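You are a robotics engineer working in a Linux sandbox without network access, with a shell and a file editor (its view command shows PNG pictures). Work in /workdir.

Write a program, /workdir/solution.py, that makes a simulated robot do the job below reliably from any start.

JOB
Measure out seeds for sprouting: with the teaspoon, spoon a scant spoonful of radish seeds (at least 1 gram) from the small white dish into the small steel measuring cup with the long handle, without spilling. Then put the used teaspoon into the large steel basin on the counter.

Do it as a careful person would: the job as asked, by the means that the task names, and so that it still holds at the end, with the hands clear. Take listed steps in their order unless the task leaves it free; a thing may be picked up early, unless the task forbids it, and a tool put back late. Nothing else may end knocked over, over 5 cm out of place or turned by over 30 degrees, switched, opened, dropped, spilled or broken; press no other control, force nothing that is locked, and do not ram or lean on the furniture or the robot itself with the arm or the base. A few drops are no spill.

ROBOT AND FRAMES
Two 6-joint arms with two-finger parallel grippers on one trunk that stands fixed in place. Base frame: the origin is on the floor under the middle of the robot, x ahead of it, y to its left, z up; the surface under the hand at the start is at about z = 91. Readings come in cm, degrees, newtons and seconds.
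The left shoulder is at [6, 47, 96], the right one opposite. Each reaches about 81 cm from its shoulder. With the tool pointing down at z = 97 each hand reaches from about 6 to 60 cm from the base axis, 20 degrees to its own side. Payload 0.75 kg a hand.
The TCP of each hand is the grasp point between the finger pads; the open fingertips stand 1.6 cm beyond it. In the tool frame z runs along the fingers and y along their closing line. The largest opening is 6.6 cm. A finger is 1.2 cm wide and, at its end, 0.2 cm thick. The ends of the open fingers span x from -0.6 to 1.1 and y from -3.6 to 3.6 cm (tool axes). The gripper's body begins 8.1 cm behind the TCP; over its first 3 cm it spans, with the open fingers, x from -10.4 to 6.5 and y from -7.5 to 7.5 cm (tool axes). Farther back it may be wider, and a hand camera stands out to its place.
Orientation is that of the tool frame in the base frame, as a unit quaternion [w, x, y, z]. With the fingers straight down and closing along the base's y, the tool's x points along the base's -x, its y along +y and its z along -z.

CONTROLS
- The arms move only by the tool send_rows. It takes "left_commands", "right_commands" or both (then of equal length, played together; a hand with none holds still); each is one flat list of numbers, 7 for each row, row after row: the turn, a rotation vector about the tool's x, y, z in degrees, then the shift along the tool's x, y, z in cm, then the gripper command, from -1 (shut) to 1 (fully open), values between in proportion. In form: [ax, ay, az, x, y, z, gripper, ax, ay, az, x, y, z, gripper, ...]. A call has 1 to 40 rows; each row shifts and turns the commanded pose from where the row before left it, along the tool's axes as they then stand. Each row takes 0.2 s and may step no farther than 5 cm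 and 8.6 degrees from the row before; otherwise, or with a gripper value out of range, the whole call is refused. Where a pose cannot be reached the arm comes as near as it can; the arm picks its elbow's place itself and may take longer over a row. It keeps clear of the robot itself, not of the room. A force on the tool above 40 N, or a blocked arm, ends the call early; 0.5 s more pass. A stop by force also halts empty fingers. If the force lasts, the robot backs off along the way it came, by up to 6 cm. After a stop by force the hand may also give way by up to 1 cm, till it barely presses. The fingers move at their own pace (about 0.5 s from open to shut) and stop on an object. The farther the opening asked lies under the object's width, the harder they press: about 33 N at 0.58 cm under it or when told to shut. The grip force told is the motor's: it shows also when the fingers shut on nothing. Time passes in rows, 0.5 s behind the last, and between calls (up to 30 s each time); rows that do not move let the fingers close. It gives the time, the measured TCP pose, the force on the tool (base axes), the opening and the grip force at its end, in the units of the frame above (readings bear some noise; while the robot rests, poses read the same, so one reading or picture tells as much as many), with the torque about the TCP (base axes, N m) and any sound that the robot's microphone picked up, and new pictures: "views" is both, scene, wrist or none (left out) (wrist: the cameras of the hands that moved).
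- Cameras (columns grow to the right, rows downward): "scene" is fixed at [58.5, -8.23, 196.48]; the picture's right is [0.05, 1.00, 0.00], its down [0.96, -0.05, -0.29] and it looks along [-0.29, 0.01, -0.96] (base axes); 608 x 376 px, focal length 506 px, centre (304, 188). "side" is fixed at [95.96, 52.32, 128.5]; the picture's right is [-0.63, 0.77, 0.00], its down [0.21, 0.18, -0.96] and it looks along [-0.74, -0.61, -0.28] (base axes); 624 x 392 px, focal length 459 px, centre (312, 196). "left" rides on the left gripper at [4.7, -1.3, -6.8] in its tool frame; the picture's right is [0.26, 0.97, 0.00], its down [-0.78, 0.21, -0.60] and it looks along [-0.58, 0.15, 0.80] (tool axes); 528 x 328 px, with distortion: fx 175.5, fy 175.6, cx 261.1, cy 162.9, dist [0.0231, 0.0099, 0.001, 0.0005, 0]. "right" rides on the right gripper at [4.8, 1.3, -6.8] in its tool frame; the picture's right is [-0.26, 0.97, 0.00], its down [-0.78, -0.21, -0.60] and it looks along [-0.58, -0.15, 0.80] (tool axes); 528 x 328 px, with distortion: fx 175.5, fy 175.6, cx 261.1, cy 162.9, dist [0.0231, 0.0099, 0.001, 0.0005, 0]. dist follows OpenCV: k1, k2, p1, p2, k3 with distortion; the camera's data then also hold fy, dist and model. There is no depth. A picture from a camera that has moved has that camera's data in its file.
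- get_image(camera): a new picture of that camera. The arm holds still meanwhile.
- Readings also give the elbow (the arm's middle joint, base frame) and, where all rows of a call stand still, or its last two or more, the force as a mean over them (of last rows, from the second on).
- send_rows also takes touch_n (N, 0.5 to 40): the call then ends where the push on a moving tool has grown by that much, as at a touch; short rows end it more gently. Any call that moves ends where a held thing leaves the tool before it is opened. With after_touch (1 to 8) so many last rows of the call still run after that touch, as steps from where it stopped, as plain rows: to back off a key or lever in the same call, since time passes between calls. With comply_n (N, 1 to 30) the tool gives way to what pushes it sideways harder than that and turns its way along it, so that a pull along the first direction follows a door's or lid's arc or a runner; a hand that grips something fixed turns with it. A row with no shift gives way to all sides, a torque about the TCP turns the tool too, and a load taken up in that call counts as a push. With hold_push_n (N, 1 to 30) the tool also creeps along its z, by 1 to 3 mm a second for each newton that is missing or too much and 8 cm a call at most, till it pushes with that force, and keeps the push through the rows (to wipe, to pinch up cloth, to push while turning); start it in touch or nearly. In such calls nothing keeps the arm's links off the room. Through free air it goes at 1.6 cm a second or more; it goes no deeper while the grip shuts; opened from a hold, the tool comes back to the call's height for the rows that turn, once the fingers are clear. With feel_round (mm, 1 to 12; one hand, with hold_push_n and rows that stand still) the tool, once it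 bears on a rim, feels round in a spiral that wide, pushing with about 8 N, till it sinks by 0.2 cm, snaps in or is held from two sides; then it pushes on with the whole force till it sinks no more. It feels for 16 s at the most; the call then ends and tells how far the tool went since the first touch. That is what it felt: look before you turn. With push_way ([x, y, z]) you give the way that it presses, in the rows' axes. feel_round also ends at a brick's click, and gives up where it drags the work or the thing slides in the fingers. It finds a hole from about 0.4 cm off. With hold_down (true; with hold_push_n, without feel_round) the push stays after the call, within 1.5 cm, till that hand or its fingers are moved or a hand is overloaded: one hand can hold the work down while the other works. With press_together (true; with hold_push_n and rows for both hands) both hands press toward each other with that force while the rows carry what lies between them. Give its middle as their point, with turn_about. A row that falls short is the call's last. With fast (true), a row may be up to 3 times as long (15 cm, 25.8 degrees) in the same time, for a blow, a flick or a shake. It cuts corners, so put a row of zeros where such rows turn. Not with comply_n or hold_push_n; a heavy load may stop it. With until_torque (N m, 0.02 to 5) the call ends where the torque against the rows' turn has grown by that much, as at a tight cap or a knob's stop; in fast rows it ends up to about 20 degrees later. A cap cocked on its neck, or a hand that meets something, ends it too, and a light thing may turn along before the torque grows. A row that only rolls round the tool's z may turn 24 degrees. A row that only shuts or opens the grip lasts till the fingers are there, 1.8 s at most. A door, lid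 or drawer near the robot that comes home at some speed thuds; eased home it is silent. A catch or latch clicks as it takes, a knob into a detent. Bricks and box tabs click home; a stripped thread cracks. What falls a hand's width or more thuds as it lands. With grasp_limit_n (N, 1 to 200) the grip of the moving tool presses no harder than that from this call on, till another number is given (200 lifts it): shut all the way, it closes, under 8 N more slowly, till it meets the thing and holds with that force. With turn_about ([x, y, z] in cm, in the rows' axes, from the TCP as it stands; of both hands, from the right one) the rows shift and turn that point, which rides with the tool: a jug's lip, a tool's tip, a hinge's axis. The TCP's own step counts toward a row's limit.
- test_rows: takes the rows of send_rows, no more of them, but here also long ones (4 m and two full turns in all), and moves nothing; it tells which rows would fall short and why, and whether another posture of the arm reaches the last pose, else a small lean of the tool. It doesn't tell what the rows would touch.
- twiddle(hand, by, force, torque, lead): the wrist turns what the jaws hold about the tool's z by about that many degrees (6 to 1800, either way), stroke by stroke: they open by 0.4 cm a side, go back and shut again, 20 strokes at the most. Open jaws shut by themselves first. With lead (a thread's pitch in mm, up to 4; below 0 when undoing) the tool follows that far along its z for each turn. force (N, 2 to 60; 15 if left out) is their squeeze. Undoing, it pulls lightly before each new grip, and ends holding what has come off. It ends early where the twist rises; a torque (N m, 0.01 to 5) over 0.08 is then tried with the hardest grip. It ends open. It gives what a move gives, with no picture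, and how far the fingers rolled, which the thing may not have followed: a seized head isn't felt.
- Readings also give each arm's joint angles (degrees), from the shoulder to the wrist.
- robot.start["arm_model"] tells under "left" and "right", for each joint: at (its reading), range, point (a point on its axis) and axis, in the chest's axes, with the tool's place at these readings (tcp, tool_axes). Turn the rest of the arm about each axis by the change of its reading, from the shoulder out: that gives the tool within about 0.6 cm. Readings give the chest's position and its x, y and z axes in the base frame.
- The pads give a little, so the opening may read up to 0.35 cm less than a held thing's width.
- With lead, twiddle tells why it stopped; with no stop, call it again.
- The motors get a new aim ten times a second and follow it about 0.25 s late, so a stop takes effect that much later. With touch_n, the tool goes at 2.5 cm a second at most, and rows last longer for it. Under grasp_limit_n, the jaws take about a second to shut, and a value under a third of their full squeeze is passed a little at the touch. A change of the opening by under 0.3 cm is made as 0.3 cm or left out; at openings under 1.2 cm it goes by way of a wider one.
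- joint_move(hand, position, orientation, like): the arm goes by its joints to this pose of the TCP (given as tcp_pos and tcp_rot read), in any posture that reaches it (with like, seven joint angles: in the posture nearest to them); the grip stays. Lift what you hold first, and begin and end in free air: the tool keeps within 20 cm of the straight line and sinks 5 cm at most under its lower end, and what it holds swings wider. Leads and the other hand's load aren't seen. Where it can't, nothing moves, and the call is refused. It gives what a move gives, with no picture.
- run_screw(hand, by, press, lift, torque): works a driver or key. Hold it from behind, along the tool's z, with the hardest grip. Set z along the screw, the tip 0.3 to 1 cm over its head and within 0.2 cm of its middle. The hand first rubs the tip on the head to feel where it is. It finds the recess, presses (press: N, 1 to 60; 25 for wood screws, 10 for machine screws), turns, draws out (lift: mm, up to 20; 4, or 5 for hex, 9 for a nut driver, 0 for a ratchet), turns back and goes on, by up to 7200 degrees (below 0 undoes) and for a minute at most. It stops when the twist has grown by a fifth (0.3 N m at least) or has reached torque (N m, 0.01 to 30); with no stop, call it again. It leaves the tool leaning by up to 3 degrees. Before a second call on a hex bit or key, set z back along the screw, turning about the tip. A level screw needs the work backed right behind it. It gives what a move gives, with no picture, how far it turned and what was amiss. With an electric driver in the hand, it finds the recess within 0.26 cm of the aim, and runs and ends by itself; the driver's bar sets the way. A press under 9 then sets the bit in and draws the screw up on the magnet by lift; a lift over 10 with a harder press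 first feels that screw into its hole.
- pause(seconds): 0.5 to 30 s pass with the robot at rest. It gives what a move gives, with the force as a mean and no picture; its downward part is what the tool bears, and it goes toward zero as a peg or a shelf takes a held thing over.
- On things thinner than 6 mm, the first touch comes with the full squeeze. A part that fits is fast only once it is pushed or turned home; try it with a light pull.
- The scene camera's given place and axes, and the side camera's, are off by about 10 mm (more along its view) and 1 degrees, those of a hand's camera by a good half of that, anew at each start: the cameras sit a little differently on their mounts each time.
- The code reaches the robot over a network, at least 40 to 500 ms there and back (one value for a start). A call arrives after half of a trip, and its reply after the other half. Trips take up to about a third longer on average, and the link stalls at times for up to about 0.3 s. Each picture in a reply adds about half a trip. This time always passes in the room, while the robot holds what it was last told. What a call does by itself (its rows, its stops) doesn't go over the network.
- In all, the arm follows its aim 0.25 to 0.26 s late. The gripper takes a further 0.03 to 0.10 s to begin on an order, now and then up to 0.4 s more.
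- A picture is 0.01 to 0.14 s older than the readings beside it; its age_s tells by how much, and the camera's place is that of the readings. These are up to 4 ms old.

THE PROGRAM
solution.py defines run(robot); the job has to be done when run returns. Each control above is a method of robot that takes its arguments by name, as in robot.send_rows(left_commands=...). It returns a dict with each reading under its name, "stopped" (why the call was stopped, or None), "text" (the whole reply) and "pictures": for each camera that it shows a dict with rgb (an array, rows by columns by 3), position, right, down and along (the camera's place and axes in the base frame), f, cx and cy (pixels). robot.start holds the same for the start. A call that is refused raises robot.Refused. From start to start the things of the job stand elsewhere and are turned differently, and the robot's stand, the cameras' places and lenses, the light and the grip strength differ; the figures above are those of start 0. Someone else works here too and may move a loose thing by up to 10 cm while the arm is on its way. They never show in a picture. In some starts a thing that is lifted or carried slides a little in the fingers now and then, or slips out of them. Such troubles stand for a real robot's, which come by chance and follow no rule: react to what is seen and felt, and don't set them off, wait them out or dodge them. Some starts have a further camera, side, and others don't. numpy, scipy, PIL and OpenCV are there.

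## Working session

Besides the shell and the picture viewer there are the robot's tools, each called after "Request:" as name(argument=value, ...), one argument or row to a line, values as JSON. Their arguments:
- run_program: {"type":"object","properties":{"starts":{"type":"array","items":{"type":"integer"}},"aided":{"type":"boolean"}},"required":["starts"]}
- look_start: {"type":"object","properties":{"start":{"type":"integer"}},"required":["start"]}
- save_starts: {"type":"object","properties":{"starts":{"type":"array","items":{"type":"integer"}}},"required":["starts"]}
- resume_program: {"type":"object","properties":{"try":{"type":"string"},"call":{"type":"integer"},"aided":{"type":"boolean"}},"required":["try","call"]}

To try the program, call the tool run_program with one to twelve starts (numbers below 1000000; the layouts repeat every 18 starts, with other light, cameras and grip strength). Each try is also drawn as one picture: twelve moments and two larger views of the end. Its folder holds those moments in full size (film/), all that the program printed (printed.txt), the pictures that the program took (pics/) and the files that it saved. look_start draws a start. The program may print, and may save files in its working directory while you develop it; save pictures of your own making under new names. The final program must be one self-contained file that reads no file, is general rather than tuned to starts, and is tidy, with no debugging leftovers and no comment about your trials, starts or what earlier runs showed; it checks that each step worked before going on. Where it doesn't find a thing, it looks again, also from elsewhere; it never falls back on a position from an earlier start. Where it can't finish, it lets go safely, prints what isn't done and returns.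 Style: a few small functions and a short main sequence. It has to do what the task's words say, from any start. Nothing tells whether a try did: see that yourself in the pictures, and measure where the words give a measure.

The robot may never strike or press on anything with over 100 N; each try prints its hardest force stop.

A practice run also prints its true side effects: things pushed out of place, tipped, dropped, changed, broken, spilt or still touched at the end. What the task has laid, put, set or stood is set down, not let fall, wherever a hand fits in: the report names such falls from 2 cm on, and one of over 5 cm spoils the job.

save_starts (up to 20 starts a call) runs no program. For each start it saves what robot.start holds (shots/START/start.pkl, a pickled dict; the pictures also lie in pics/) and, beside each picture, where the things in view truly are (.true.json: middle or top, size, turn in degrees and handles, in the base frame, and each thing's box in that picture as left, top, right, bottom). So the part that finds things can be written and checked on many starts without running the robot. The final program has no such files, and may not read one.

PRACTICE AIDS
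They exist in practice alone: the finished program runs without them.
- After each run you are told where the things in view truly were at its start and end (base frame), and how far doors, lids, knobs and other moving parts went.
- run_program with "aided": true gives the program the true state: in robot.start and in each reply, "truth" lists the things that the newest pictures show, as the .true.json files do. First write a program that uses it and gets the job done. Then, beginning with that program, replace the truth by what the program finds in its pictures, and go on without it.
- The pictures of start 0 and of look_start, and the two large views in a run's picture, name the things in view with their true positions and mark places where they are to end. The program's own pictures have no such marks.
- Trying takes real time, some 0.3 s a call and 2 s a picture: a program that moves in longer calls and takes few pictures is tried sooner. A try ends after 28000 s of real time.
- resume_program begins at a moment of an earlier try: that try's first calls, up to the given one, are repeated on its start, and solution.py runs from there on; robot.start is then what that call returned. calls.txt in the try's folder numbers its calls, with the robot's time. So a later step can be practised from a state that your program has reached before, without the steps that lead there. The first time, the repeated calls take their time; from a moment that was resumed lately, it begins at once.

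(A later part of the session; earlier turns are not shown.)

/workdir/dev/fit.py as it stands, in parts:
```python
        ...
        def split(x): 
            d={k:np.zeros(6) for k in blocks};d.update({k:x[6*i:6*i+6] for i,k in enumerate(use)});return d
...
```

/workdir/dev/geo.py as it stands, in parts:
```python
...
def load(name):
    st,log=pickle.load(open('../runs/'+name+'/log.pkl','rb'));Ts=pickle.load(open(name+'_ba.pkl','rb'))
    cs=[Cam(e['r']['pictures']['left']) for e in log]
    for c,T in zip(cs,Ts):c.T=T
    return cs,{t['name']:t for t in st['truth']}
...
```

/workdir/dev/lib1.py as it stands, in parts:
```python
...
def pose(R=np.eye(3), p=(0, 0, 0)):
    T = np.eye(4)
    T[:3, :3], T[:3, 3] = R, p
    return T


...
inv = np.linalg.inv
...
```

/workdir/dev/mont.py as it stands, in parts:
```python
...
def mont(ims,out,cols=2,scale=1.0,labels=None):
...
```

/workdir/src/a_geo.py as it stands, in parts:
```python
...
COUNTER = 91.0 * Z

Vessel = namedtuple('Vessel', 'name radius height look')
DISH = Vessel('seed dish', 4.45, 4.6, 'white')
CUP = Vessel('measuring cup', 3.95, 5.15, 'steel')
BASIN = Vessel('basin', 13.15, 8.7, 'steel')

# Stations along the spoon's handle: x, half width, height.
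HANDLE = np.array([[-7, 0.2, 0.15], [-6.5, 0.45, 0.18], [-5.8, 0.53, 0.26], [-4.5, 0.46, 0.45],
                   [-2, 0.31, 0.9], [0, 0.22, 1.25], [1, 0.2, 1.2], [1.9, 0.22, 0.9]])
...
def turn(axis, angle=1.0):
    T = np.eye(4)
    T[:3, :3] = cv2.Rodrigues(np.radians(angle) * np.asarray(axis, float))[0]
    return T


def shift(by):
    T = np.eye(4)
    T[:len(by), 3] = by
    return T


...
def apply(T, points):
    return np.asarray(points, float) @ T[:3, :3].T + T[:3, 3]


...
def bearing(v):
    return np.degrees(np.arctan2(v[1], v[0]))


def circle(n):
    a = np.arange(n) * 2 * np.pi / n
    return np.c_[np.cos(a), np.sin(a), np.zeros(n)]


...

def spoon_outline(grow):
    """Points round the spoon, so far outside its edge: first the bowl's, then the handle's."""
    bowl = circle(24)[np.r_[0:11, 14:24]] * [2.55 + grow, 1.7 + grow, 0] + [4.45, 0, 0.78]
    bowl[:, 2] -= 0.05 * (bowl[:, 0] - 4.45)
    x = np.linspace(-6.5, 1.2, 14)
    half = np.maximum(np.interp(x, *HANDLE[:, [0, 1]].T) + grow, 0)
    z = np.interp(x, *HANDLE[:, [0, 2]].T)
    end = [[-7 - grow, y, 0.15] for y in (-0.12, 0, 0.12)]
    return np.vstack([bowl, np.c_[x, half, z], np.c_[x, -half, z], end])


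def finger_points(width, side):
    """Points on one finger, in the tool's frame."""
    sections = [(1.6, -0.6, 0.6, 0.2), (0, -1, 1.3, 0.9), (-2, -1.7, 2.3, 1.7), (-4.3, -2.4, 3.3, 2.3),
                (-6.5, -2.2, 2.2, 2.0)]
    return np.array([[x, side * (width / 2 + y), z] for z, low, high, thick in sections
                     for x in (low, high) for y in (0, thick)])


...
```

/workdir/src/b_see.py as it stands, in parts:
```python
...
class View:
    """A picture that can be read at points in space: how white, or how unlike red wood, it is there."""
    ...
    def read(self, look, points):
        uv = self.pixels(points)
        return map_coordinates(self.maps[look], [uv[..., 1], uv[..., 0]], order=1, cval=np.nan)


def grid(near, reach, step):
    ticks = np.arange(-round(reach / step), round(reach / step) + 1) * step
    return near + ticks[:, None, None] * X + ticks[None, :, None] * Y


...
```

```bash
cd /workdir && cat dev/head.py; echo ------; cat dev/e5.py; echo -----; cat dev/mont.py; nproc; free -g
```

```text
def run(robot):
    np.set_printoptions(suppress=True, linewidth=200)
    try: main(robot)
    finally: pickle.dump((robot.start, LOG), open('log.pkl', 'wb'))

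def main(robot):
    L, R = Arm(robot, 'left'), Arm(robot, 'right')
    L.errors = np.array([-1.819, 0.342, 0.056, 2.079, 1.001, -1.857, -0.292, -0.285, -0.085, 0.288, 0.082, -0.555, -0.519, -0.366, 0.252, 0.328, -1.677, 0.101])
    S = pose(turn(Z, 60), [30.3, 8.4, 91]); D = np.array([43.9, 13.3, 91]); C = np.array([47.85, 28, 91])
    lean = 40
    H = pose(hand_turn(0, lean), [-3.5, 0, 0.3]) @ pose(p=[0, 0, -1.6])
    G = S @ H
    L.grip = 0.0
    L.go(pose(p=[0, 0, 6]) @ G, tag='above')
    L.go(pose(p=[0, 0, 1]) @ G, cm=1, tag='near')
    for z in (0.6, 0.3, 0, -0.2):
        L.line([pose(p=[0, 0, z]) @ G], tag='down')
    L.grip = -1
    L.play([L.q] * 3, tag='shut')
    hold = inv(S) @ L.at
    L.line([pose(p=[0, 0, 10]) @ G], cm=1, tag='lift')
    def check(tag, *cams):
        t = snap(robot, tag, *cams).get('teaspoon'); E = L.at @ inv(hold)
        print('   TRUE', t and (t['centre'], t['yaw'], t['tilt'], t['foot_top_z']), 'EST', put(E, [0, 0, 0.7]).round(2), np.degrees([np.arctan2(E[1, 0], E[0, 0]), np.arccos(E[2, 2])]).round(1))
    check('lifted', 'left')
------

def run(robot):
    np.set_printoptions(suppress=True, linewidth=200)
    try: main(robot)
    finally: pickle.dump((robot.start, LOG), open('log.pkl', 'wb'))

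def main(robot):
    L, R = Arm(robot, 'left'), Arm(robot, 'right')
    L.errors = np.array([-1.819, 0.342, 0.056, 2.079, 1.001, -1.857, -0.292, -0.285, -0.085, 0.288, 0.082, -0.555, -0.519, -0.366, 0.252, 0.328, -1.677, 0.101])
    S = pose(turn(Z, 60), [30.3, 8.4, 91]); D = np.array([43.9, 13.3, 91]); C = np.array([47.85, 28, 91])
    lean = 40
    H = pose(hand_turn(0, lean), [-3.5, 0, 0.3]) @ pose(p=[0, 0, -1.6])
    G = S @ H
    L.grip = 0.0
    L.go(pose(p=[0, 0, 6]) @ G, tag='above')
    L.go(pose(p=[0, 0, 1]) @ G, cm=1, tag='near')
    for z in (0.6, 0.3, 0, -0.2):
        L.line([pose(p=[0, 0, z]) @ G], tag='down')
    L.grip = -1
    L.play([L.q] * 3, tag='shut')
    hold = inv(S) @ L.at
    L.line([pose(p=[0, 0, 10]) @ G], cm=1, tag='lift')
    def check(tag, *cams):
        t = snap(robot, tag, *cams).get('teaspoon'); E = L.at @ inv(hold)
        print('   TRUE', t and (t['centre'], t['yaw'], t['tilt'], t['foot_top_z']), 'EST', put(E, [0, 0, 0.7]).round(2), np.degrees([np.arctan2(E[1, 0], E[0, 0]), np.arccos(E[2, 2])]).round(1))
    check('lifted', 'left')

    yaw = -70
    L.line([spoon_at(D, yaw, 0, 9, 10) @ hold], tag='over')
    u0 = -1.0
    P0 = least_pitch(u0, 0.4)
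    L.go(spoon_at(D, yaw, u0, 5, P0) @ hold, tag='+steep')
    for z in (2.5, 1.5, 1.0, 0.7, 0.5, 0.3, 0.1):
        L.line([spoon_at(D, yaw, u0, z, P0) @ hold], cm=0.5, tag='+dip')
        if z < 1: check('dip', 'side')
    for u in np.linspace(u0, 3.4, 10)[1:]:
        L.line([spoon_at(D, yaw, u, 0.3, least_pitch(u, 0.3)) @ hold], cm=0.5, deg=2, tag='sweep')
    check('swept', 'side')
    for z in np.linspace(0.3, 5.2, 7)[1:]:
        L.line([spoon_at(D, yaw, 3.4, z, least_pitch(3.4, z)) @ hold], cm=0.5, deg=2, tag='rise')
    check('risen', 'scene', 'side')
    L.line([spoon_at(D, yaw, 3.2, 7.5, -4) @ hold, spoon_at(C, yaw, 1.5, 7.5, -4) @ hold], cm=0.6, tag='carry')
    check('carried', 'scene', 'side', 'left')
    L.line([spoon_at(C, yaw, 1.5, 5.5, 10) @ hold, spoon_at(C, yaw, 1.0, 4, 35) @ hold, spoon_at(C, yaw, 0.5, 3.5, 55) @ hold], cm=0.5, deg=3, tag='pour')
    L.line([spoon_at(C, yaw, 0.5, 7, 45) @ hold, pose(hand_turn(yaw, 10), C + [5, -3, 14])], tag='out')
    check('cup', 'left')
    L.line([pose(hand_turn(yaw, 10), D + [5, -3, 14])], tag='out')
    check('dish', 'left')
    print(LOG[-1]['r']['truth'][:3])
-----
import sys,cv2,numpy as np,os
def mont(ims,out,cols=2,scale=1.0,labels=None):
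    ims=[cv2.resize(i,None,fx=scale,fy=scale,interpolation=cv2.INTER_CUBIC if scale>1 else cv2.INTER_AREA) if scale!=1 else i.copy() for i in ims]
    ims=[i if i.ndim==3 else cv2.cvtColor(i,cv2.COLOR_GRAY2BGR) for i in ims]
    H=max(i.shape[0] for i in ims);W=max(i.shape[1] for i in ims)
    rows=-(-len(ims)//cols)
    M=np.zeros((rows*H,cols*W,3),np.uint8)
    for j,i in enumerate(ims):
        i=np.ascontiguousarray(i)
        if labels: cv2.putText(i,str(labels[j]),(3,12),0,0.45,(0,255,255),1)
        M[j//cols*H:j//cols*H+i.shape[0],j%cols*W:j%cols*W+i.shape[1]]=i
    cv2.imwrite(out,M)
if __name__=='__main__':
    out,cols,scale=sys.argv[1],int(sys.argv[2]),float(sys.argv[3])
    mont([cv2.imread(f) for f in sys.argv[4:]],out,cols,scale,[os.path.basename(f)[:-4] for f in sys.argv[4:]])
2
               total        used        free      shared  buff/cache   available
Mem:               3           0           3           0           0           3
Swap:              0           0           0
```

View /workdir/start0/pics/000_scene.png

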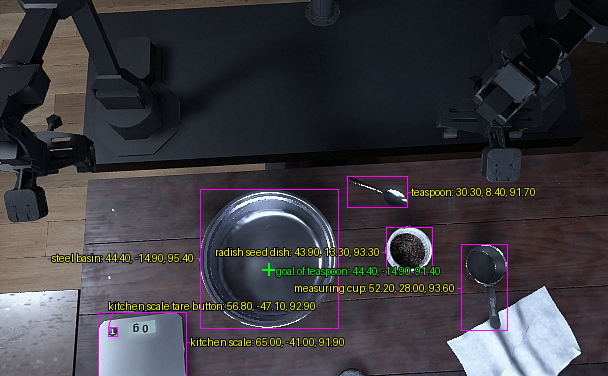

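```bash
cd /workdir && python3 dev/mont.py pics/m.png 2 1.3 shots/43/pics/000_scene.png shots/25/pics/000_scene.png shots/20/pics/000_scene.png shots/8/pics/000_scene.png; python3 - <<'E'
import json
for s in range(18):
    T={t['name']:t for t in json.load(open(f'/workdir/shots/{s}/pics/000_scene.true.json'))['things']}
    print(s,[(k[:8],[round(x) for x in (t.get('centre') or t.get('top'))[:2]],t.get('yaw') if k=='teaspoon' else '') for k,t in T.items()])
E
```

```text
0 [('teaspoon', [30, 8], 60.0), ('radish s', [44, 13], ''), ('measurin', [52, 28], ''), ('basin', [44, -15], ''), ('kitchen ', [57, -47], ''), ('steel ba', [44, -15], ''), ('kitchen ', [65, -41], ''), ('seed cup', [48, -31], '')]
1 [('teaspoon', [26, 9], -79.0), ('radish s', [45, 10], ''), ('measurin', [52, 33], ''), ('basin', [44, -13], ''), ('kitchen ', [57, -42], ''), ('steel ba', [44, -13], ''), ('kitchen ', [65, -36], '')]
2 [('teaspoon', [37, 17], -42.0), ('radish s', [51, 22], ''), ('measurin', [57, 33], ''), ('basin', [49, -13], ''), ('kitchen ', [62, -42], ''), ('steel ba', [49, -13], '')]
3 [('teaspoon', [42, 2], -31.0), ('radish s', [52, 15], ''), ('measurin', [57, 28], ''), ('basin', [49, -18], ''), ('kitchen ', [62, -47], ''), ('steel ba', [49, -18], '')]
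4 [('teaspoon', [38, 6], -60.0), ('radish s', [51, 9], ''), ('measurin', [57, 28], ''), ('basin', [49, -18], ''), ('kitchen ', [62, -47], ''), ('steel ba', [49, -18], '')]
5 [('teaspoon', [42, 7], -178.0), ('radish s', [49, 17], ''), ('measurin', [52, 33], ''), ('basin', [44, -13], ''), ('kitchen ', [57, -42], ''), ('steel ba', [44, -13], ''), ('kitchen ', [65, -36], '')]
6 [('teaspoon', [32, 6], -96.0), ('radish s', [47, 7], ''), ('measurin', [52, 28], ''), ('basin', [44, -18], ''), ('kitchen ', [57, -47], ''), ('steel ba', [44, -18], ''), ('kitchen ', [65, -41], ''), ('seed cup', [48, -31], '')]
7 [('teaspoon', [39, 16], -36.0), ('radish s', [54, 24], ''), ('measurin', [57, 38], ''), ('basin', [51, -6], ''), ('kitchen ', [62, -37], '')]
8 [('teaspoon', [29, 9], -167.0), ('radish s', [45, 14], ''), ('measurin', [52, 28], ''), ('basin', [36, -16], ''), ('kitchen ', [57, -47], ''), ('steel ba', [36, -16], ''), ('kitchen ', [65, -41], ''), ('seed cup', [48, -31], '')]
9 [('teaspoon', [36, 15], -81.0), ('radish s', [45, 20], ''), ('measurin', [52, 33], ''), ('basin', [44, -13], ''), ('kitchen ', [57, -42], ''), ('steel ba', [44, -13], ''), ('kitchen ', [65, -36], '')]
10 [('teaspoon', [45, 8], 12.0), ('radish s', [50, 22], ''), ('measurin', [57, 38], ''), ('basin', [43, -12], ''), ('kitchen ', [62, -37], ''), ('steel ba', [43, -12], '')]
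11 [('teaspoon', [32, 7], -21.0), ('radish s', [48, 9], ''), ('measurin', [52, 33], ''), ('basin', [36, -14], ''), ('kitchen ', [57, -42], ''), ('steel ba', [36, -14], ''), ('kitchen ', [65, -36], '')]
12 [('teaspoon', [37, 13], 66.0), ('radish s', [49, 19], ''), ('measurin', [52, 33], ''), ('basin', [42, -12], ''), ('kitchen ', [57, -42], ''), ('steel ba', [42, -12], ''), ('kitchen ', [65, -36], '')]
13 [('teaspoon', [34, 10], -176.0), ('radish s', [47, 14], ''), ('measurin', [52, 33], ''), ('basin', [44, -13], ''), ('kitchen ', [57, -42], ''), ('steel ba', [44, -13], ''), ('kitchen ', [65, -36], '')]
14 [('teaspoon', [42, 13], -88.0), ('radish s', [57, 14], ''), ('measurin', [62, 33], ''), ('basin', [46, -14], ''), ('steel ba', [46, -14], ''), ('kitchen ', [67, -42], '')]
15 [('teaspoon', [36, 3], -90.0), ('radish s', [46, 4], ''), ('measurin', [52, 28], ''), ('basin', [36, -20], ''), ('steel ba', [36, -20], ''), ('kitchen ', [57, -47], ''), ('kitchen ', [65, -41], ''), ('seed cup', [48, -31], '')]
16 [('teaspoon', [30, 10], -65.0), ('radish s', [45, 13], ''), ('measurin', [52, 33], ''), ('basin', [37, -16], ''), ('kitchen ', [57, -42], ''), ('steel ba', [37, -16], ''), ('kitchen ', [65, -36], '')]
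17 [('teaspoon', [50, 12], -7.0), ('radish s', [53, 21], ''), ('measurin', [57, 38], ''), ('basin', [41, -6], ''), ('kitchen ', [62, -37], ''), ('steel ba', [41, -6], '')]
```

View /workdir/pics/m.png

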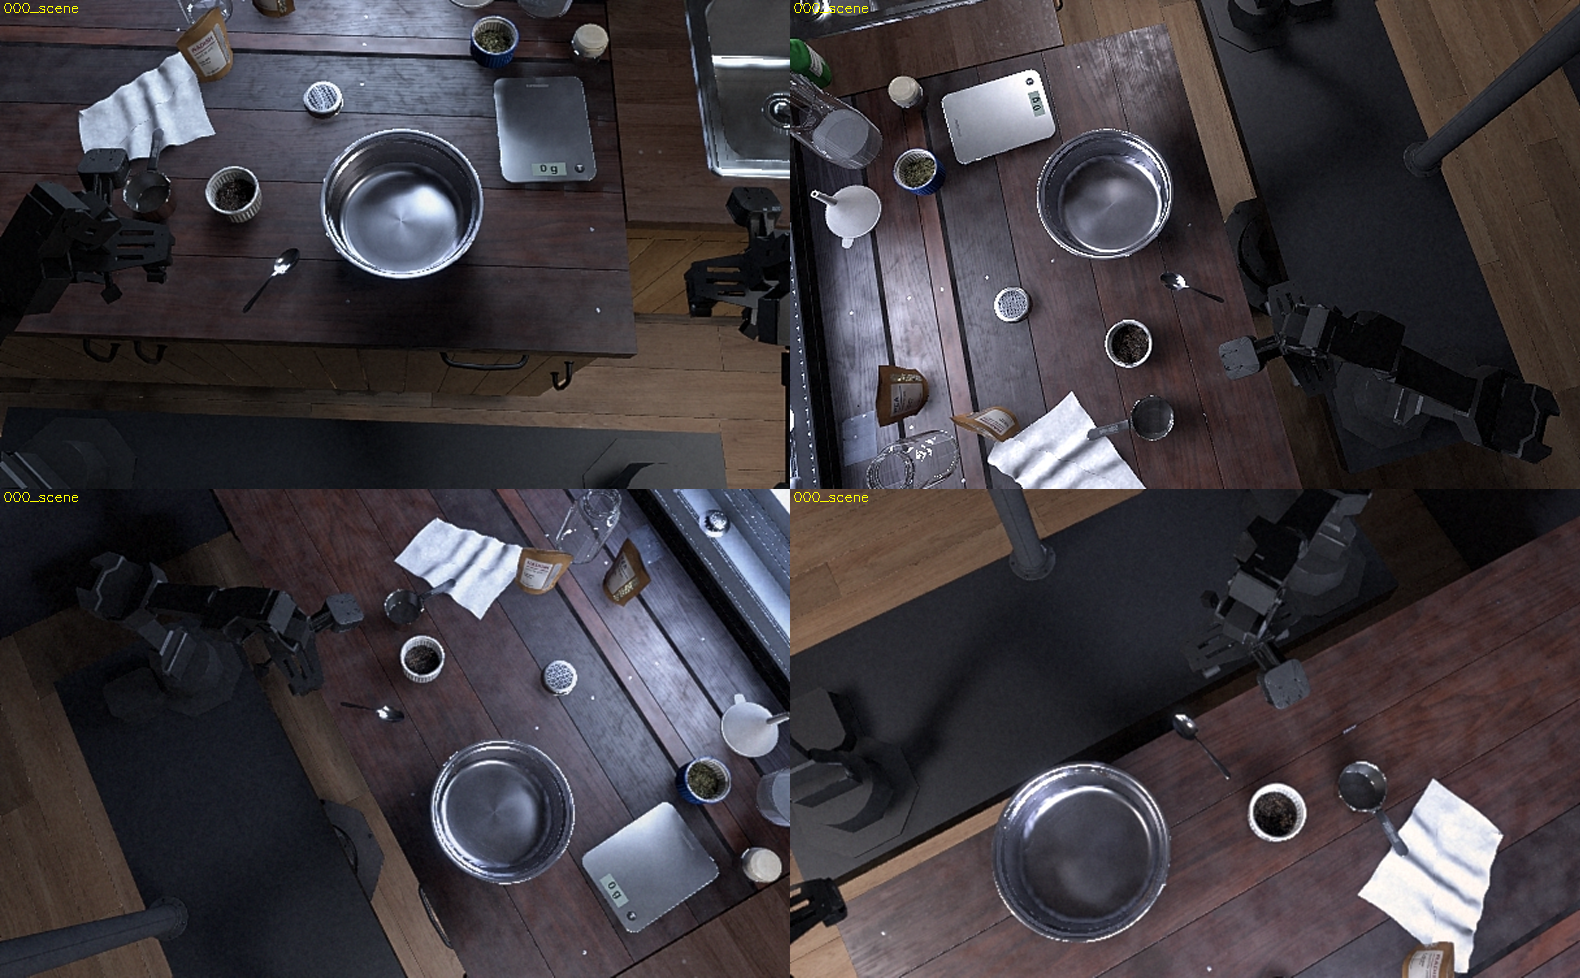

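```bash
cd /workdir/dev && cat > v_maps.py <<'E'
import pickle,sys
from mont import mont
exec(open('../src/a_geo.py').read()+open('../src/b_see.py').read())
ims=[]
for s in map(int,sys.argv[1:]):
    d=pickle.load(open(f'../shots/{s}/start.pkl','rb'));v=View(d['pictures']['scene'])
    G=grid(np.array([45,8,2.]),36,0.15)
    ims+=[np.clip(np.nan_to_num(v.read('steel',G))*70+150,0,255).astype(np.uint8),np.clip(np.nan_to_num(v.read('white',G)-5.6)*90,0,255).astype(np.uint8)]
mont(ims,'../pics/m.png',4,0.9)
E
python3 v_maps.py 43 20 25 8
```

```text
(no output)
```

View /workdir/pics/m.png

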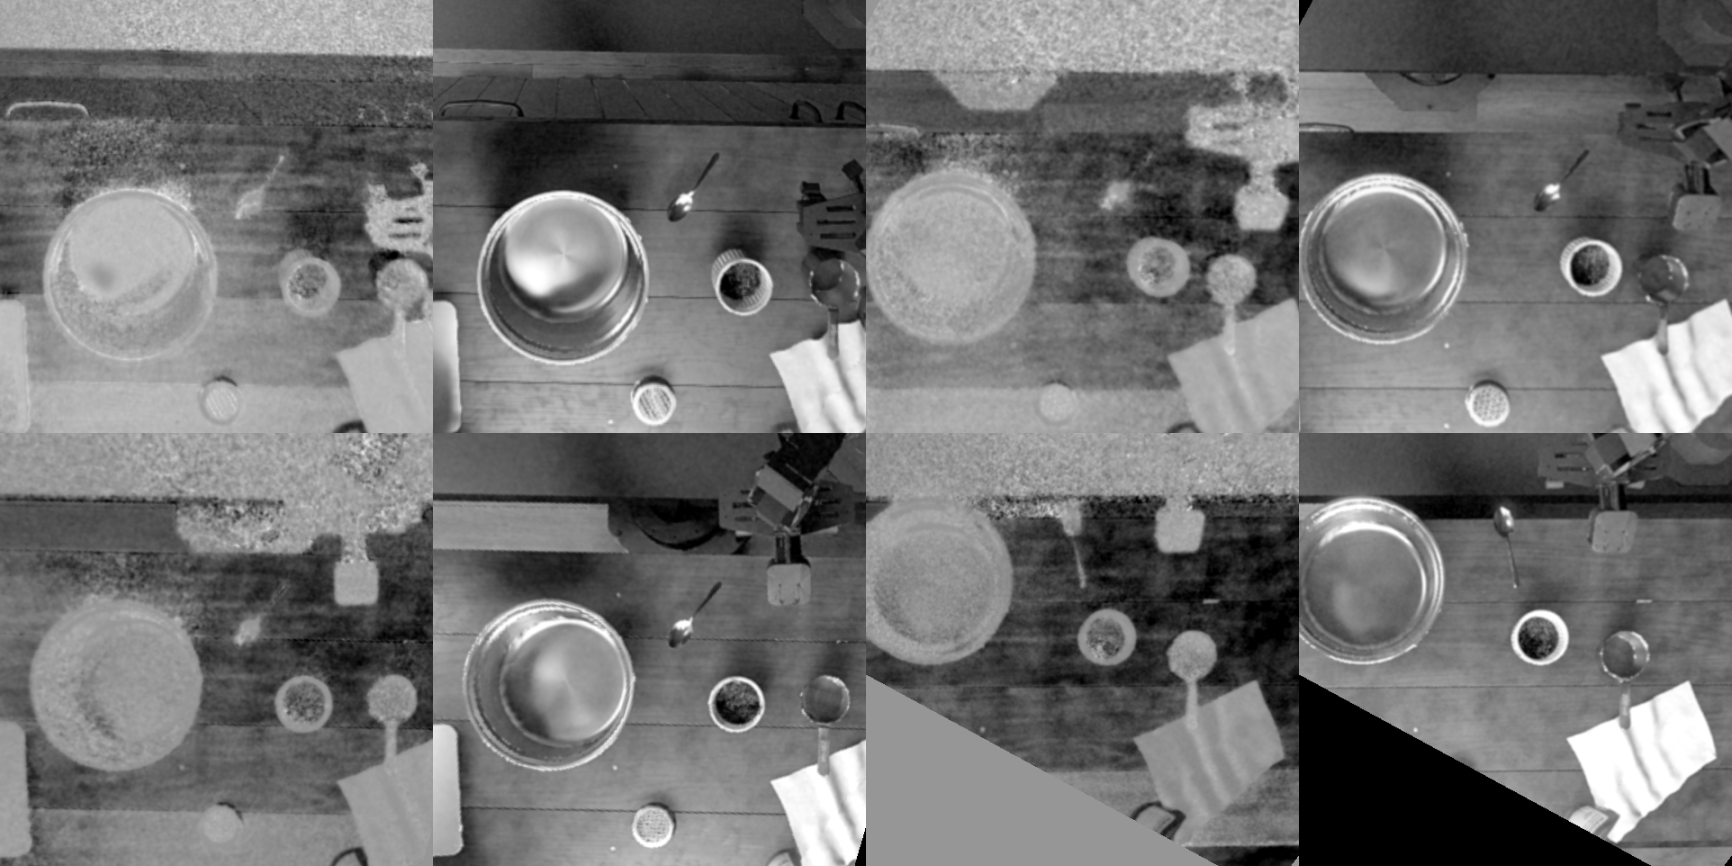

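```bash
cd /workdir && python3 - <<'E'
import re
a=open('src/a_geo.py').read()
a=a.replace("""Vessel = namedtuple('Vessel', 'name radius height look')
DISH = Vessel('seed dish', 4.45, 4.6, 'white')
CUP = Vessel('measuring cup', 3.95, 5.15, 'steel')
BASIN = Vessel('basin', 13.15, 8.7, 'steel')
""","""# A look weighs the ways in which a thing stands out from the red wood: greyer, lighter, lighter or darker.
Thing = namedtuple('Thing', 'name radius height look least_score')
BASIN = Thing('basin', 13.15, 8.7, (0.7, 1, 0), 0.3)
DISH = Thing('seed dish', 4.45, 4.6, (0, 1, 0), 0.55)
CUP = Thing('measuring cup', 3.95, 5.15, (1, 0, 0.7), 0.45)
SPOON = Thing('teaspoon', 7, 0.8, (1, 0, 2), 0.35)
""")
open('src/a_geo.py','w').write(a)
E
cat > src/b_see.py <<'E'

# ---------------------------------------------------------------- seeing

def camera_pose(picture):
    T = shift(np.array(picture['position']) - COUNTER)
    T[:3, :3] = Rotation.from_matrix(np.array([picture[k] for k in ('right', 'down', 'along')]).T).as_matrix()
    return T


class View:
    """A picture that can be read at points in space: how grey and how light it is there."""

    def __init__(self, picture):
        self.place = camera_pose(picture)
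        self.focal = np.array([picture['f'], picture.get('fy', picture['f'])])
        self.centre = np.array([picture['cx'], picture['cy']])
        self.lens = picture.get('dist', np.zeros(5))
        red, green, blue = cv2.split(cv2.GaussianBlur(np.asarray(picture['rgb'], np.float32), (0, 0), 0.6))
        self.maps = np.array([12 * (green - red) / (green + red + 20), 1.5 * np.log((green + blue) / 2 + 40)])

    def pixels(self, points):
        p = apply(inv(self.place), points)
        x, y = np.moveaxis(p[..., :2] / np.maximum(p[..., 2:], 0.3 * norm(p[..., :2], axis=-1, keepdims=True)), -1, 0)
        k1, k2, p1, p2, k3 = self.lens
        r = x * x + y * y
        gain = 1 + r * (k1 + r * (k2 + r * k3)) + 2 * (p1 * y + p2 * x)
        return np.stack([x * gain + p2 * r, y * gain + p1 * r], -1) * self.focal + self.centre

    def hide(self, points):
        """Leave out the part of the picture that these points enclose."""
        mask = np.zeros(self.maps.shape[1:], np.uint8)
        cv2.fillConvexPoly(mask, cv2.convexHull(self.pixels(points).astype(np.int32)), 1)
        self.maps[:, cv2.dilate(mask, np.ones((5, 5))) > 0] = np.nan

    def read(self, points):
        uv = self.pixels(points)
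        return np.array([map_coordinates(m, [uv[..., 1], uv[..., 0]], order=1, cval=np.nan) for m in self.maps])


def contrast(inner, outer, thing):
    grey, light = inner - outer
    return np.nan_to_num(np.tanh(thing.look[0] * grey + thing.look[1] * light + thing.look[2] * abs(light)))


def grid(near, steps, step):
    ticks = np.arange(-steps, steps + 1) * step
    return near + ticks[:, None, None] * X + ticks[None, :, None] * Y


def outlines(thing):
    """For each way that a thing may be turned: points just inside its edge, and their partners outside."""
    if thing is SPOON:
        pairs = np.array([spoon_outline(-0.4), spoon_outline(0.45)])
        return {yaw: apply(turn(Z, yaw), pairs) for yaw in range(0, 360, 5)}
    rings = [(thing.radius - 0.3, thing.radius + 0.45)] + [(thing.radius - 0.3, 1.5)] * (thing is DISH)
    return {0: np.hstack([np.multiply.outer(ring, circle(48)) for ring in rings])}


def match(view, thing, near, reach, allowed=lambda places: 1):
    """Slide a thing's outline over the counter; give the best score and pose. Ragged surroundings count against it."""
    step = 0.2
    steps, pad = round(reach / step), round(thing.radius / step) + 5
    places, plane = grid(near, steps, step), view.read(grid(near + thing.height * Z, steps + pad, step))
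    weight, n, best = allowed(places), len(places), (0, shift(near))
    for yaw, pairs in outlines(thing).items():
        inner, outer = [[plane[:, i:i + n, j:j + n] for i, j, _ in np.rint(points / step).astype(int) + pad]
                        for points in pairs]
        score = sum(contrast(a, b, thing) for a, b in zip(inner, outer))
        score -= sum(np.fmin(abs(a[1] - b[1]), 0.5) for a, b in zip(outer, outer[1:]))
        score *= weight / len(inner)
        if score.max() > best[0]:
            best = score.max(), shift(places.reshape(-1, 3)[score.argmax()]) @ turn(Z, yaw)
    return best
E
cat > dev/t_scene.py <<'E'
import pickle,json,time,sys
exec(open('../src/a_geo.py').read()+open('../src/b_see.py').read())
np.set_printoptions(precision=2,suppress=True,linewidth=200)
def one(s):
    d=pickle.load(open(f'../shots/{s}/start.pkl','rb'));v=View(d['pictures']['scene'])
    T={t['name']:t for t in json.load(open(f'../shots/{s}/pics/000_scene.true.json'))['things']}
    tr={BASIN:np.array(T['basin']['top']),DISH:np.array(T['radish seed dish']['centre']),CUP:np.array(T['measuring cup']['centre'])-4.35*X}
    found={};t0=time.time();row=[s];MID=np.array([45,8,0.])
    free=lambda P:np.all([norm((P-p)[...,:2],axis=-1)>k.radius+1 for k,p in found.items()]+[abs(P[...,0]-45)<26],0)
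    for k in tr:
        sc,p=match(v,k,MID,42,free);p=p[:3,3]
        s2=match(v,k,MID,42,lambda P:free(P)&(norm((P-p)[...,:2],axis=-1)>4))[0]
        found[k]=p;row+=[sc,s2,norm((p-tr[k])[:2])]
    t0=time.time();sc,S=match(v,SPOON,MID-4*X,24,free);dt=time.time()-t0
    s2=match(v,SPOON,MID-4*X,24,lambda P:free(P)&(norm((P-apply(S,[2,0,0]))[...,:2],axis=-1)>8))[0]
    e=(S[:3,3]-T['teaspoon']['centre'])[:2]
    row+=[sc,s2,norm(e),norm(e-(found[DISH]-tr[DISH])[:2]),(bearing(S[:,0])-T['teaspoon']['yaw']+180)%360-180,dt];return row
from multiprocessing import Pool
rows=np.array(Pool(2).map(one,range(54)));print(rows.min(0));print(np.median(rows,0));print(rows.max(0))
for c in (1,4,7,10): print(rows[np.argsort(rows[:,c]-rows[:,c+1])[:3]][:,[0,c,c+1,c+2]].tolist().__repr__()[:0],np.round(rows[np.argsort(rows[:,c]-rows[:,c+1])[:4]][:,[0,c,c+1,c+2]],2).tolist())
E
cd dev && time OMP_NUM_THREADS=1 python3 t_scene.py
```

```text
[ 0.    0.21  0.03  0.2   0.57  0.18  0.22  0.5   0.29  0.25  0.67  0.48  0.22  0.1  -5.    0.86]
[26.5   0.61  0.08  1.45  0.72  0.22  1.5   0.76  0.44  1.48  0.79  0.57  1.41  0.34  0.    0.93]
[53.    0.77  0.15  3.12  0.84  0.33  3.3   0.83  0.61  3.8   0.91  0.67  3.61  1.    5.    1.06]
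 [[6.0, 0.21, 0.12, 1.61], [43.0, 0.22, 0.07, 1.5], [36.0, 0.24, 0.07, 0.92], [26.0, 0.28, 0.09, 2.0]]
 [[5.0, 0.6, 0.33, 1.91], [6.0, 0.57, 0.28, 2.34], [47.0, 0.63, 0.28, 1.56], [49.0, 0.63, 0.24, 0.4]]
 [[33.0, 0.74, 0.61, 1.15], [37.0, 0.5, 0.35, 1.39], [53.0, 0.74, 0.56, 2.27], [20.0, 0.69, 0.51, 2.24]]
 [[46.0, 0.7, 0.6, 0.36], [24.0, 0.78, 0.65, 2.94], [42.0, 0.79, 0.66, 0.73], [51.0, 0.79, 0.64, 0.6]]
real	1m9.214s
user	2m9.575s
sys	0m2.297s
```

```bash
cd /workdir && python3 - <<'E'
a=open('src/b_see.py').read()
i=a.index('def outlines')
a=a[:i]+'''def outlines(thing):
    """For each turn and size that a thing may show: points just inside its edge, and their partners outside."""
    if thing is SPOON:
        pairs = np.array([spoon_outline(-0.4), spoon_outline(0.45)])
        return [(yaw, apply(turn(Z, yaw), pairs)) for yaw in range(0, 360, 5)]
    rings = [(thing.radius - 0.3, thing.radius + 0.45)] + [(thing.radius - 0.3, 1.5)] * (thing is DISH)
    pairs = np.hstack([np.multiply.outer(ring, circle(48)) for ring in rings])
    return [(0, pairs * size) for size in (0.96, 0.98, 1, 1.02, 1.04)]


def match(view, thing, near, reach, allowed=lambda places: 1):
    """Slide a thing's outline over the counter; give the best score and pose. Ragged surroundings count against it."""
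    step = 0.2
    steps, pad = round(reach / step), round(thing.radius / step) + 6
    places, plane = grid(near, steps, step), view.read(grid(near + thing.height * Z, steps + pad, step))
    weight, n, best = allowed(places), len(places), (0, shift(near))
    for yaw, pairs in outlines(thing):
        inner, outer = [[plane[:, i:i + n, j:j + n] for i, j, _ in np.rint(points / step).astype(int) + pad]
                        for points in pairs]
        score = sum(contrast(a, b, thing) for a, b in zip(inner, outer))
        score -= 0.5 * sum(abs(contrast(a, b, thing)) for a, b in zip(outer, outer[1:]))
        score *= weight / len(inner)
        if score.max() > best[0]:
            best = score.max(), shift(places.reshape(-1, 3)[score.argmax()]) @ turn(Z, yaw)
    return best
'''
open('src/b_see.py','w').write(a)
a=open('src/a_geo.py').read()
i,j=a.index('def spoon_outline'),a.index('def finger_points')
a=a[:i]+'''def spoon_outline(grow):
    """Points so far outside the spoon's edge, left and right by turns, from the tip to the handle's end."""
    bowl = circle(48)[1:22:2] * [2.55 + grow, 1.7 + grow, 0] + [4.45, 0, 0.78]
    bowl[:, 2] -= 0.05 * (bowl[:, 0] - 4.45)
    x = np.linspace(1.2, -6.5, 14)
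    half, z = np.interp(x, *HANDLE[:, [0, 1]].T), np.interp(x, *HANDLE[:, [0, 2]].T)
    left = np.vstack([bowl, np.c_[x, np.maximum(half + grow, 0), z], [-7 - grow, 0.1, 0.15]])
    return np.hstack([left, left * [1, -1, 1]]).reshape(-1, 3)


'''+a[j:]
open('src/a_geo.py','w').write(a)
E
cd dev && time OMP_NUM_THREADS=1 python3 t_scene.py
```

```text
[ 0.    0.55  0.06  0.    0.75  0.23  0.2   0.55  0.35  0.05  0.63  0.36  0.36  0.1  -5.    1.41]
[26.5   0.74  0.12  1.41  0.83  0.35  1.56  0.79  0.5   1.6   0.73  0.42  1.43  0.32  0.    1.47]
[53.    0.78  0.16  3.31  0.9   0.49  3.3   0.84  0.65  3.63  0.83  0.64  3.48  0.82  5.    1.58]
 [[51.0, 0.55, 0.12, 1.0], [42.0, 0.62, 0.1, 0.57], [26.0, 0.65, 0.11, 2.06], [6.0, 0.68, 0.13, 2.06]]
 [[12.0, 0.84, 0.49, 3.09], [9.0, 0.84, 0.45, 1.1], [5.0, 0.83, 0.44, 1.5], [33.0, 0.89, 0.48, 1.06]]
 [[20.0, 0.7, 0.63, 2.24], [25.0, 0.73, 0.6, 0.81], [46.0, 0.77, 0.62, 0.65], [7.0, 0.79, 0.64, 2.44]]
 [[42.0, 0.66, 0.64, 0.92], [24.0, 0.66, 0.63, 2.69], [8.0, 0.68, 0.59, 2.83], [44.0, 0.72, 0.6, 1.43]]
real	2m34.222s
user	4m52.059s
sys	0m2.546s
```

```bash
cd /workdir/dev && cat > v_2nd.py <<'E'
import pickle,json,time,sys
from mont import mont
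exec(open('../src/a_geo.py').read()+open('../src/b_see.py').read())
ims=[]
for s in map(int,sys.argv[1:]):
    d=pickle.load(open(f'../shots/{s}/start.pkl','rb'));v=View(d['pictures']['scene']);im=d['pictures']['scene']['rgb'][...,::-1].copy()
    found={};MID=np.array([45,8,0.])
    free=lambda P:np.all([norm((P-p)[...,:2],axis=-1)>k.radius+1 for k,p in found.items()]+[abs(P[...,0]-45)<26],0)
    for k in (BASIN,DISH,CUP):
        sc,p=match(v,k,MID,42,free);p=p[:3,3]
        s2,Q=match(v,k,MID,42,lambda P:free(P)&(norm((P-p)[...,:2],axis=-1)>4))
        found[k]=p
    for u in v.pixels(apply(Q,circle(30)*k.radius+k.height*Z)): cv2.circle(im,tuple(u.astype(int)),1,(0,255,0))
    sc,S=match(v,SPOON,MID-4*X,24,free)
    s2,Q=match(v,SPOON,MID-4*X,24,lambda P:free(P)&(norm((P-apply(S,[2,0,0]))[...,:2],axis=-1)>8))
    for u in v.pixels(apply(Q,spoon_outline(.4))): cv2.circle(im,tuple(u.astype(int)),0,(0,0,255))
    ims.append(im)
mont(ims,'../pics/m.png',3,0.9)
E
python3 v_2nd.py 42 24 8 20 25 7
```

```text
(no output)
```

View /workdir/pics/m.png

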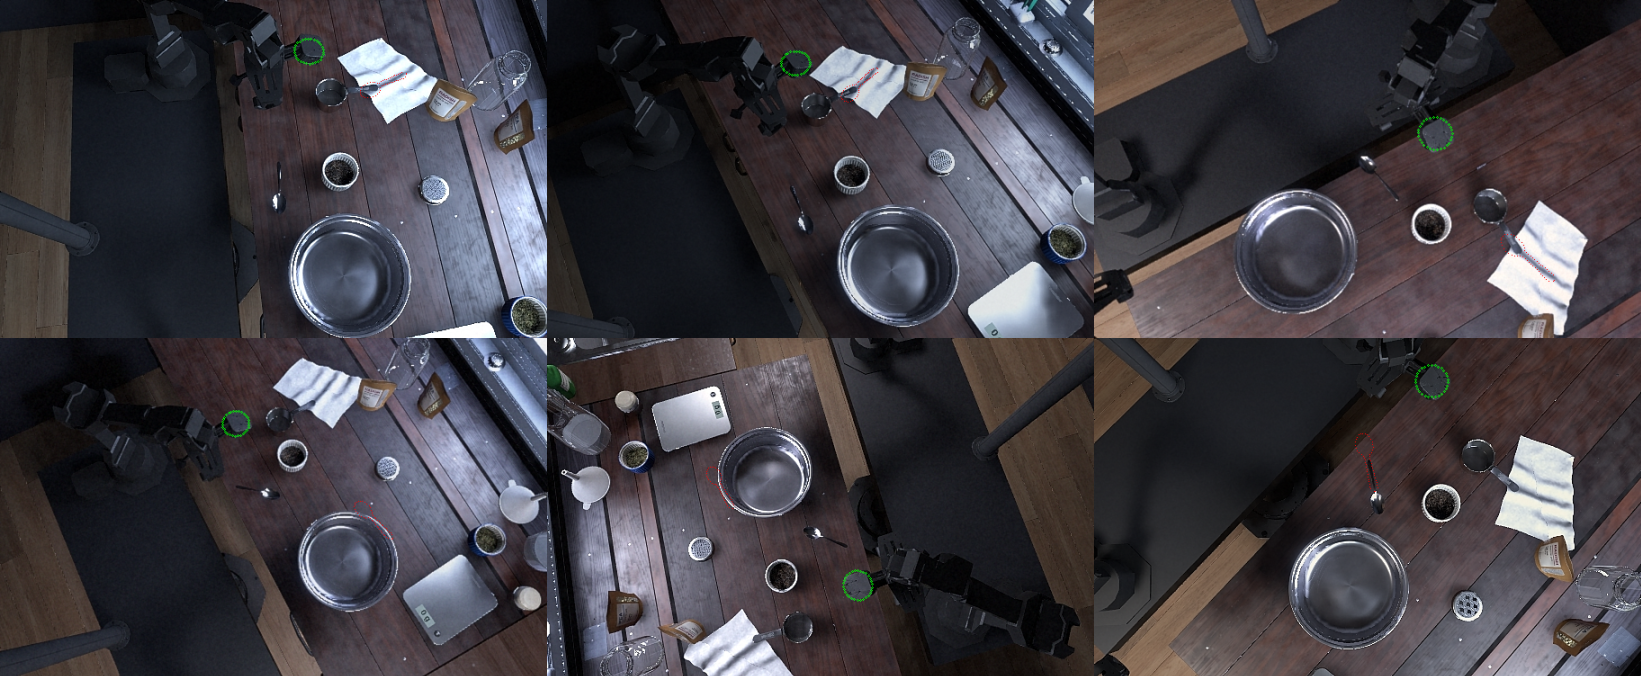

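```bash
cd /workdir && ls runs/005_start0 runs/006_start0 runs/007_start0 runs/008_start0 runs/009_start6 | tr '\n' ' '; python3 dev/mont.py pics/m.png 2 1.6 $(ls runs/008_start0/v*left.png runs/007_start0/v*left.png 2>/dev/null | head -4)
```

```text
runs/005_start0: calls.txt film film.png log.pkl pics printed.txt solution.py v012_pre_left.png v014_held_left.png v016_lifted_left.png v026_steep_right.png v031_dip_right.png v040_swept_left.png v041_swept_side.png v042_swept_right.png v051_risen_scene.png v052_risen_side.png v053_risen_right.png v055_carried_scene.png v056_carried_side.png v057_carried_right.png v059_poured_side.png v060_poured_right.png  runs/006_start0: calls.txt film film.png log.pkl pics printed.txt solution.py v012_lifted_left.png  runs/007_start0: calls.txt film film.png log.pkl pics printed.txt solution.py v014_lifted_left.png v024_dip_side.png v026_dip_side.png v028_dip_side.png v030_dip_side.png v040_swept_side.png v047_risen_scene.png v048_risen_side.png v050_carried_scene.png v051_carried_side.png v052_carried_left.png v055_cup_left.png  runs/008_start0: calls.txt film film.png pics printed.txt solution.py v006_cup_left.png v012_cup_left.png v018_dish_left.png v021_dish_left.png  runs/009_start6: calls.txt film film.png log.pkl pics printed.txt solution.py v002_a_side.png v006_b_side.png v008_c_side.png v011_r_right.png v015_r_right.png v018_r_right.png v022_r_right.png 
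```

View /workdir/pics/m.png

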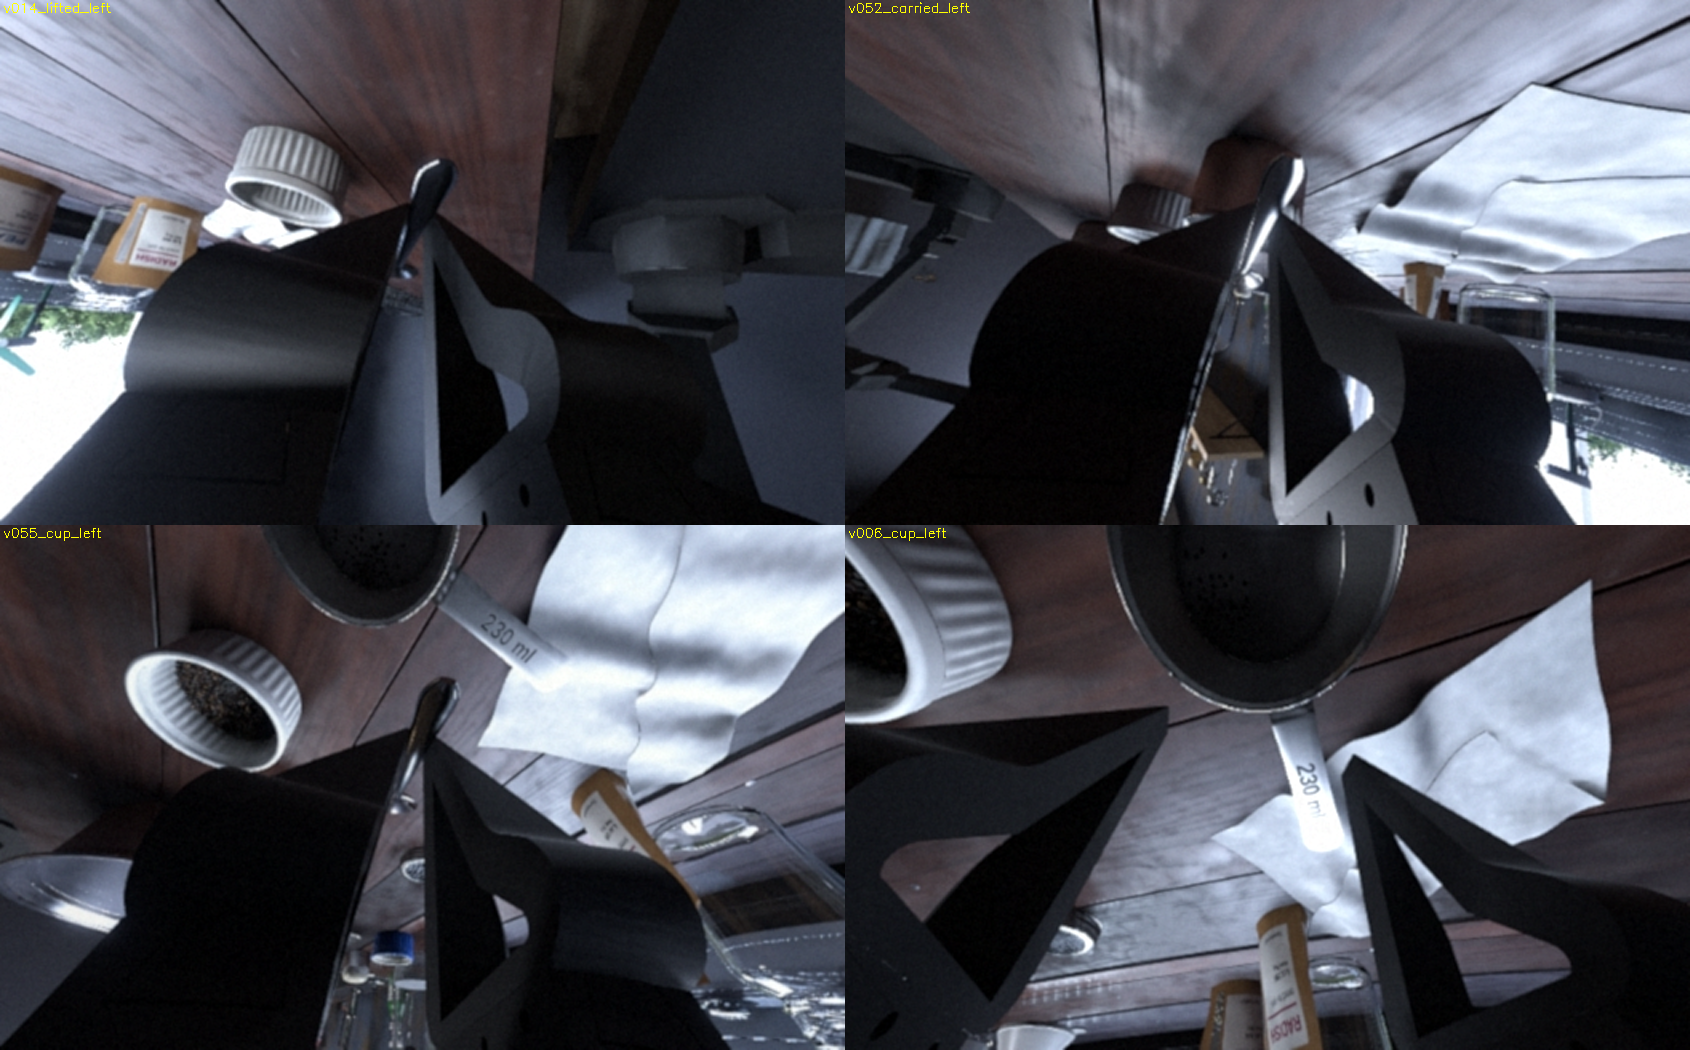

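```bash
cd /workdir && python3 - <<'E'
a=open('src/b_see.py').read()
a=a.replace("""    weight, n, best =""","""    plane[1] = np.minimum(plane[1], np.nanmedian(view.maps[1]) + 1.2)
    weight, n, best =""")
a+='''

def trace_rim(view, vessel, near):
    """A vessel's place and the pixels of its rim's outer edge, or None if too little of it shows."""
    place = match(view, vessel, near, 4)[1][:3, 3]
    top, ways, radii = place + vessel.height * Z, circle(90), vessel.radius + np.linspace(-0.9, 0.9, 91)
    if vessel is DISH:
        ways = ways[ways @ (view.place[:3, 3] - top) < vessel.radius]
    profiles = gaussian_filter1d(view.read(top + ways[:, None] * radii[:, None]), 2)
    steps = contrast(0.3 * profiles[..., :-10], 0.3 * profiles[..., 10:], vessel)
    sharp = (steps.max(1) > 0.1) & np.isfinite(profiles[0]).all(1)
    points = top + ways[sharp] * radii[steps[sharp].argmax(1) + 5, None]
    if len(points) < 30:
        return None
    fit = least_squares(lambda c: norm(points[:, :2] - c[:2], axis=1) - c[2], [*place[:2], vessel.radius],
                        loss='cauchy', f_scale=0.08)
    points = points[abs(fit.fun) < 0.05 + 0.02 * vessel.radius]
    if len(points) < 30 or abs(fit.x[2] / vessel.radius - 1) > 0.12:
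        return None
    return np.r_[fit.x[:2], 0], view.pixels(points)
'''
open('src/b_see.py','w').write(a)
E
cd dev; cat fit2.py | head -60; cat > t_rim.py <<'E'
import pickle,json,time,sys
from mont import mont
exec(open('../src/a_geo.py').read()+open('../src/b_see.py').read())
s=int(sys.argv[1])
st,log=pickle.load(open(f'../runs/004_start{s}/log.pkl','rb'))
print(type(log),len(log),type(log[0]), log[0].keys() if isinstance(log[0],dict) else [type(x) for x in log[0]])
b=pickle.load(open(f'004_start{s}_ba.pkl','rb'));print(type(b),len(b),[type(x) for x in b][:4])
E
python3 t_rim.py 0
```

```text
from cam import *
from scipy.optimize import least_squares
from mont import mont
def P(v): return pose(Rot.from_rotvec(np.radians(v[:3])).as_matrix(),v[3:])
CAL={}
for name in ['004_start0','004_start9','004_start12']:
    st,log=pickle.load(open('../runs/'+name+'/log.pkl','rb'));Ts=pickle.load(open(name+'_ba.pkl','rb'))
    K=Kin(st['arm_model']['left'])
    Q=[K.ik(tcp(e['r']),np.array(e['r']['left_joint angles'])[J6]) for e in log]
    M=np.linalg.inv(tcp(log[0]['r']))@Cam(log[0]['r']['pictures']['left']).T0
    def res(x):
        o=[]
        for q,T in zip(Q,Ts):
            G=P(x[12:])@K.fk(q+x[:6])@M@P(x[6:12])
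            o.append(np.r_[np.degrees(Rot.from_matrix(G[:3,:3]@T[:3,:3].T).as_rotvec()),(G-T)[:3,3]])
        return np.array(o)
    x=least_squares(lambda x:np.r_[(res(x)/[.2,.2,.2,.07,.07,.07]).ravel(),x/np.repeat([1.5,1.5,.5,.5,1,2],3)],np.zeros(18),loss='cauchy').x
    print(name,x.round(3).tolist());CAL[name]=(K,M,x)
print(M.round(4).tolist())
K,M,x=CAL['004_start0']
log=pickle.load(open('../runs/002_start0/log.pkl','rb'));ims=[]
for e in log:
    if e['tag'] in 'gh':
        c=Cam(e['r']['pictures']['left']);q=K.ik(tcp(e['r']),np.array(e['r']['left_joint angles'])[J6])
        G=pose(turn([0,0,1],60)@np.array([[0,1,0],[0,0,-1],[-1,0,0]]),[30.3,8.4,91])
        c.T=np.linalg.inv(G)@P(x[12:])@K.fk(q+x[:6])@M@P(x[6:12]);print(c.T[:3,3])
        r=.0125;o=np.ascontiguousarray(c.ortho(-3,1.5,-8,8,0.3,r)[...,::-1])
        for u in range(-7,8):
            for v in np.arange(0,2.1,.5):cv2.circle(o,(int((u+8)/r),int((3-v)/r)),2,(0,255,0),-1)
        ims.append(o)
mont(ims,'../pics/m.png',1)
<class 'list'> 32 <class 'dict'> dict_keys(['tag', 'cmd', 'r'])
<class 'list'> 32 [<class 'numpy.ndarray'>, <class 'numpy.ndarray'>, <class 'numpy.ndarray'>, <class 'numpy.ndarray'>]
```

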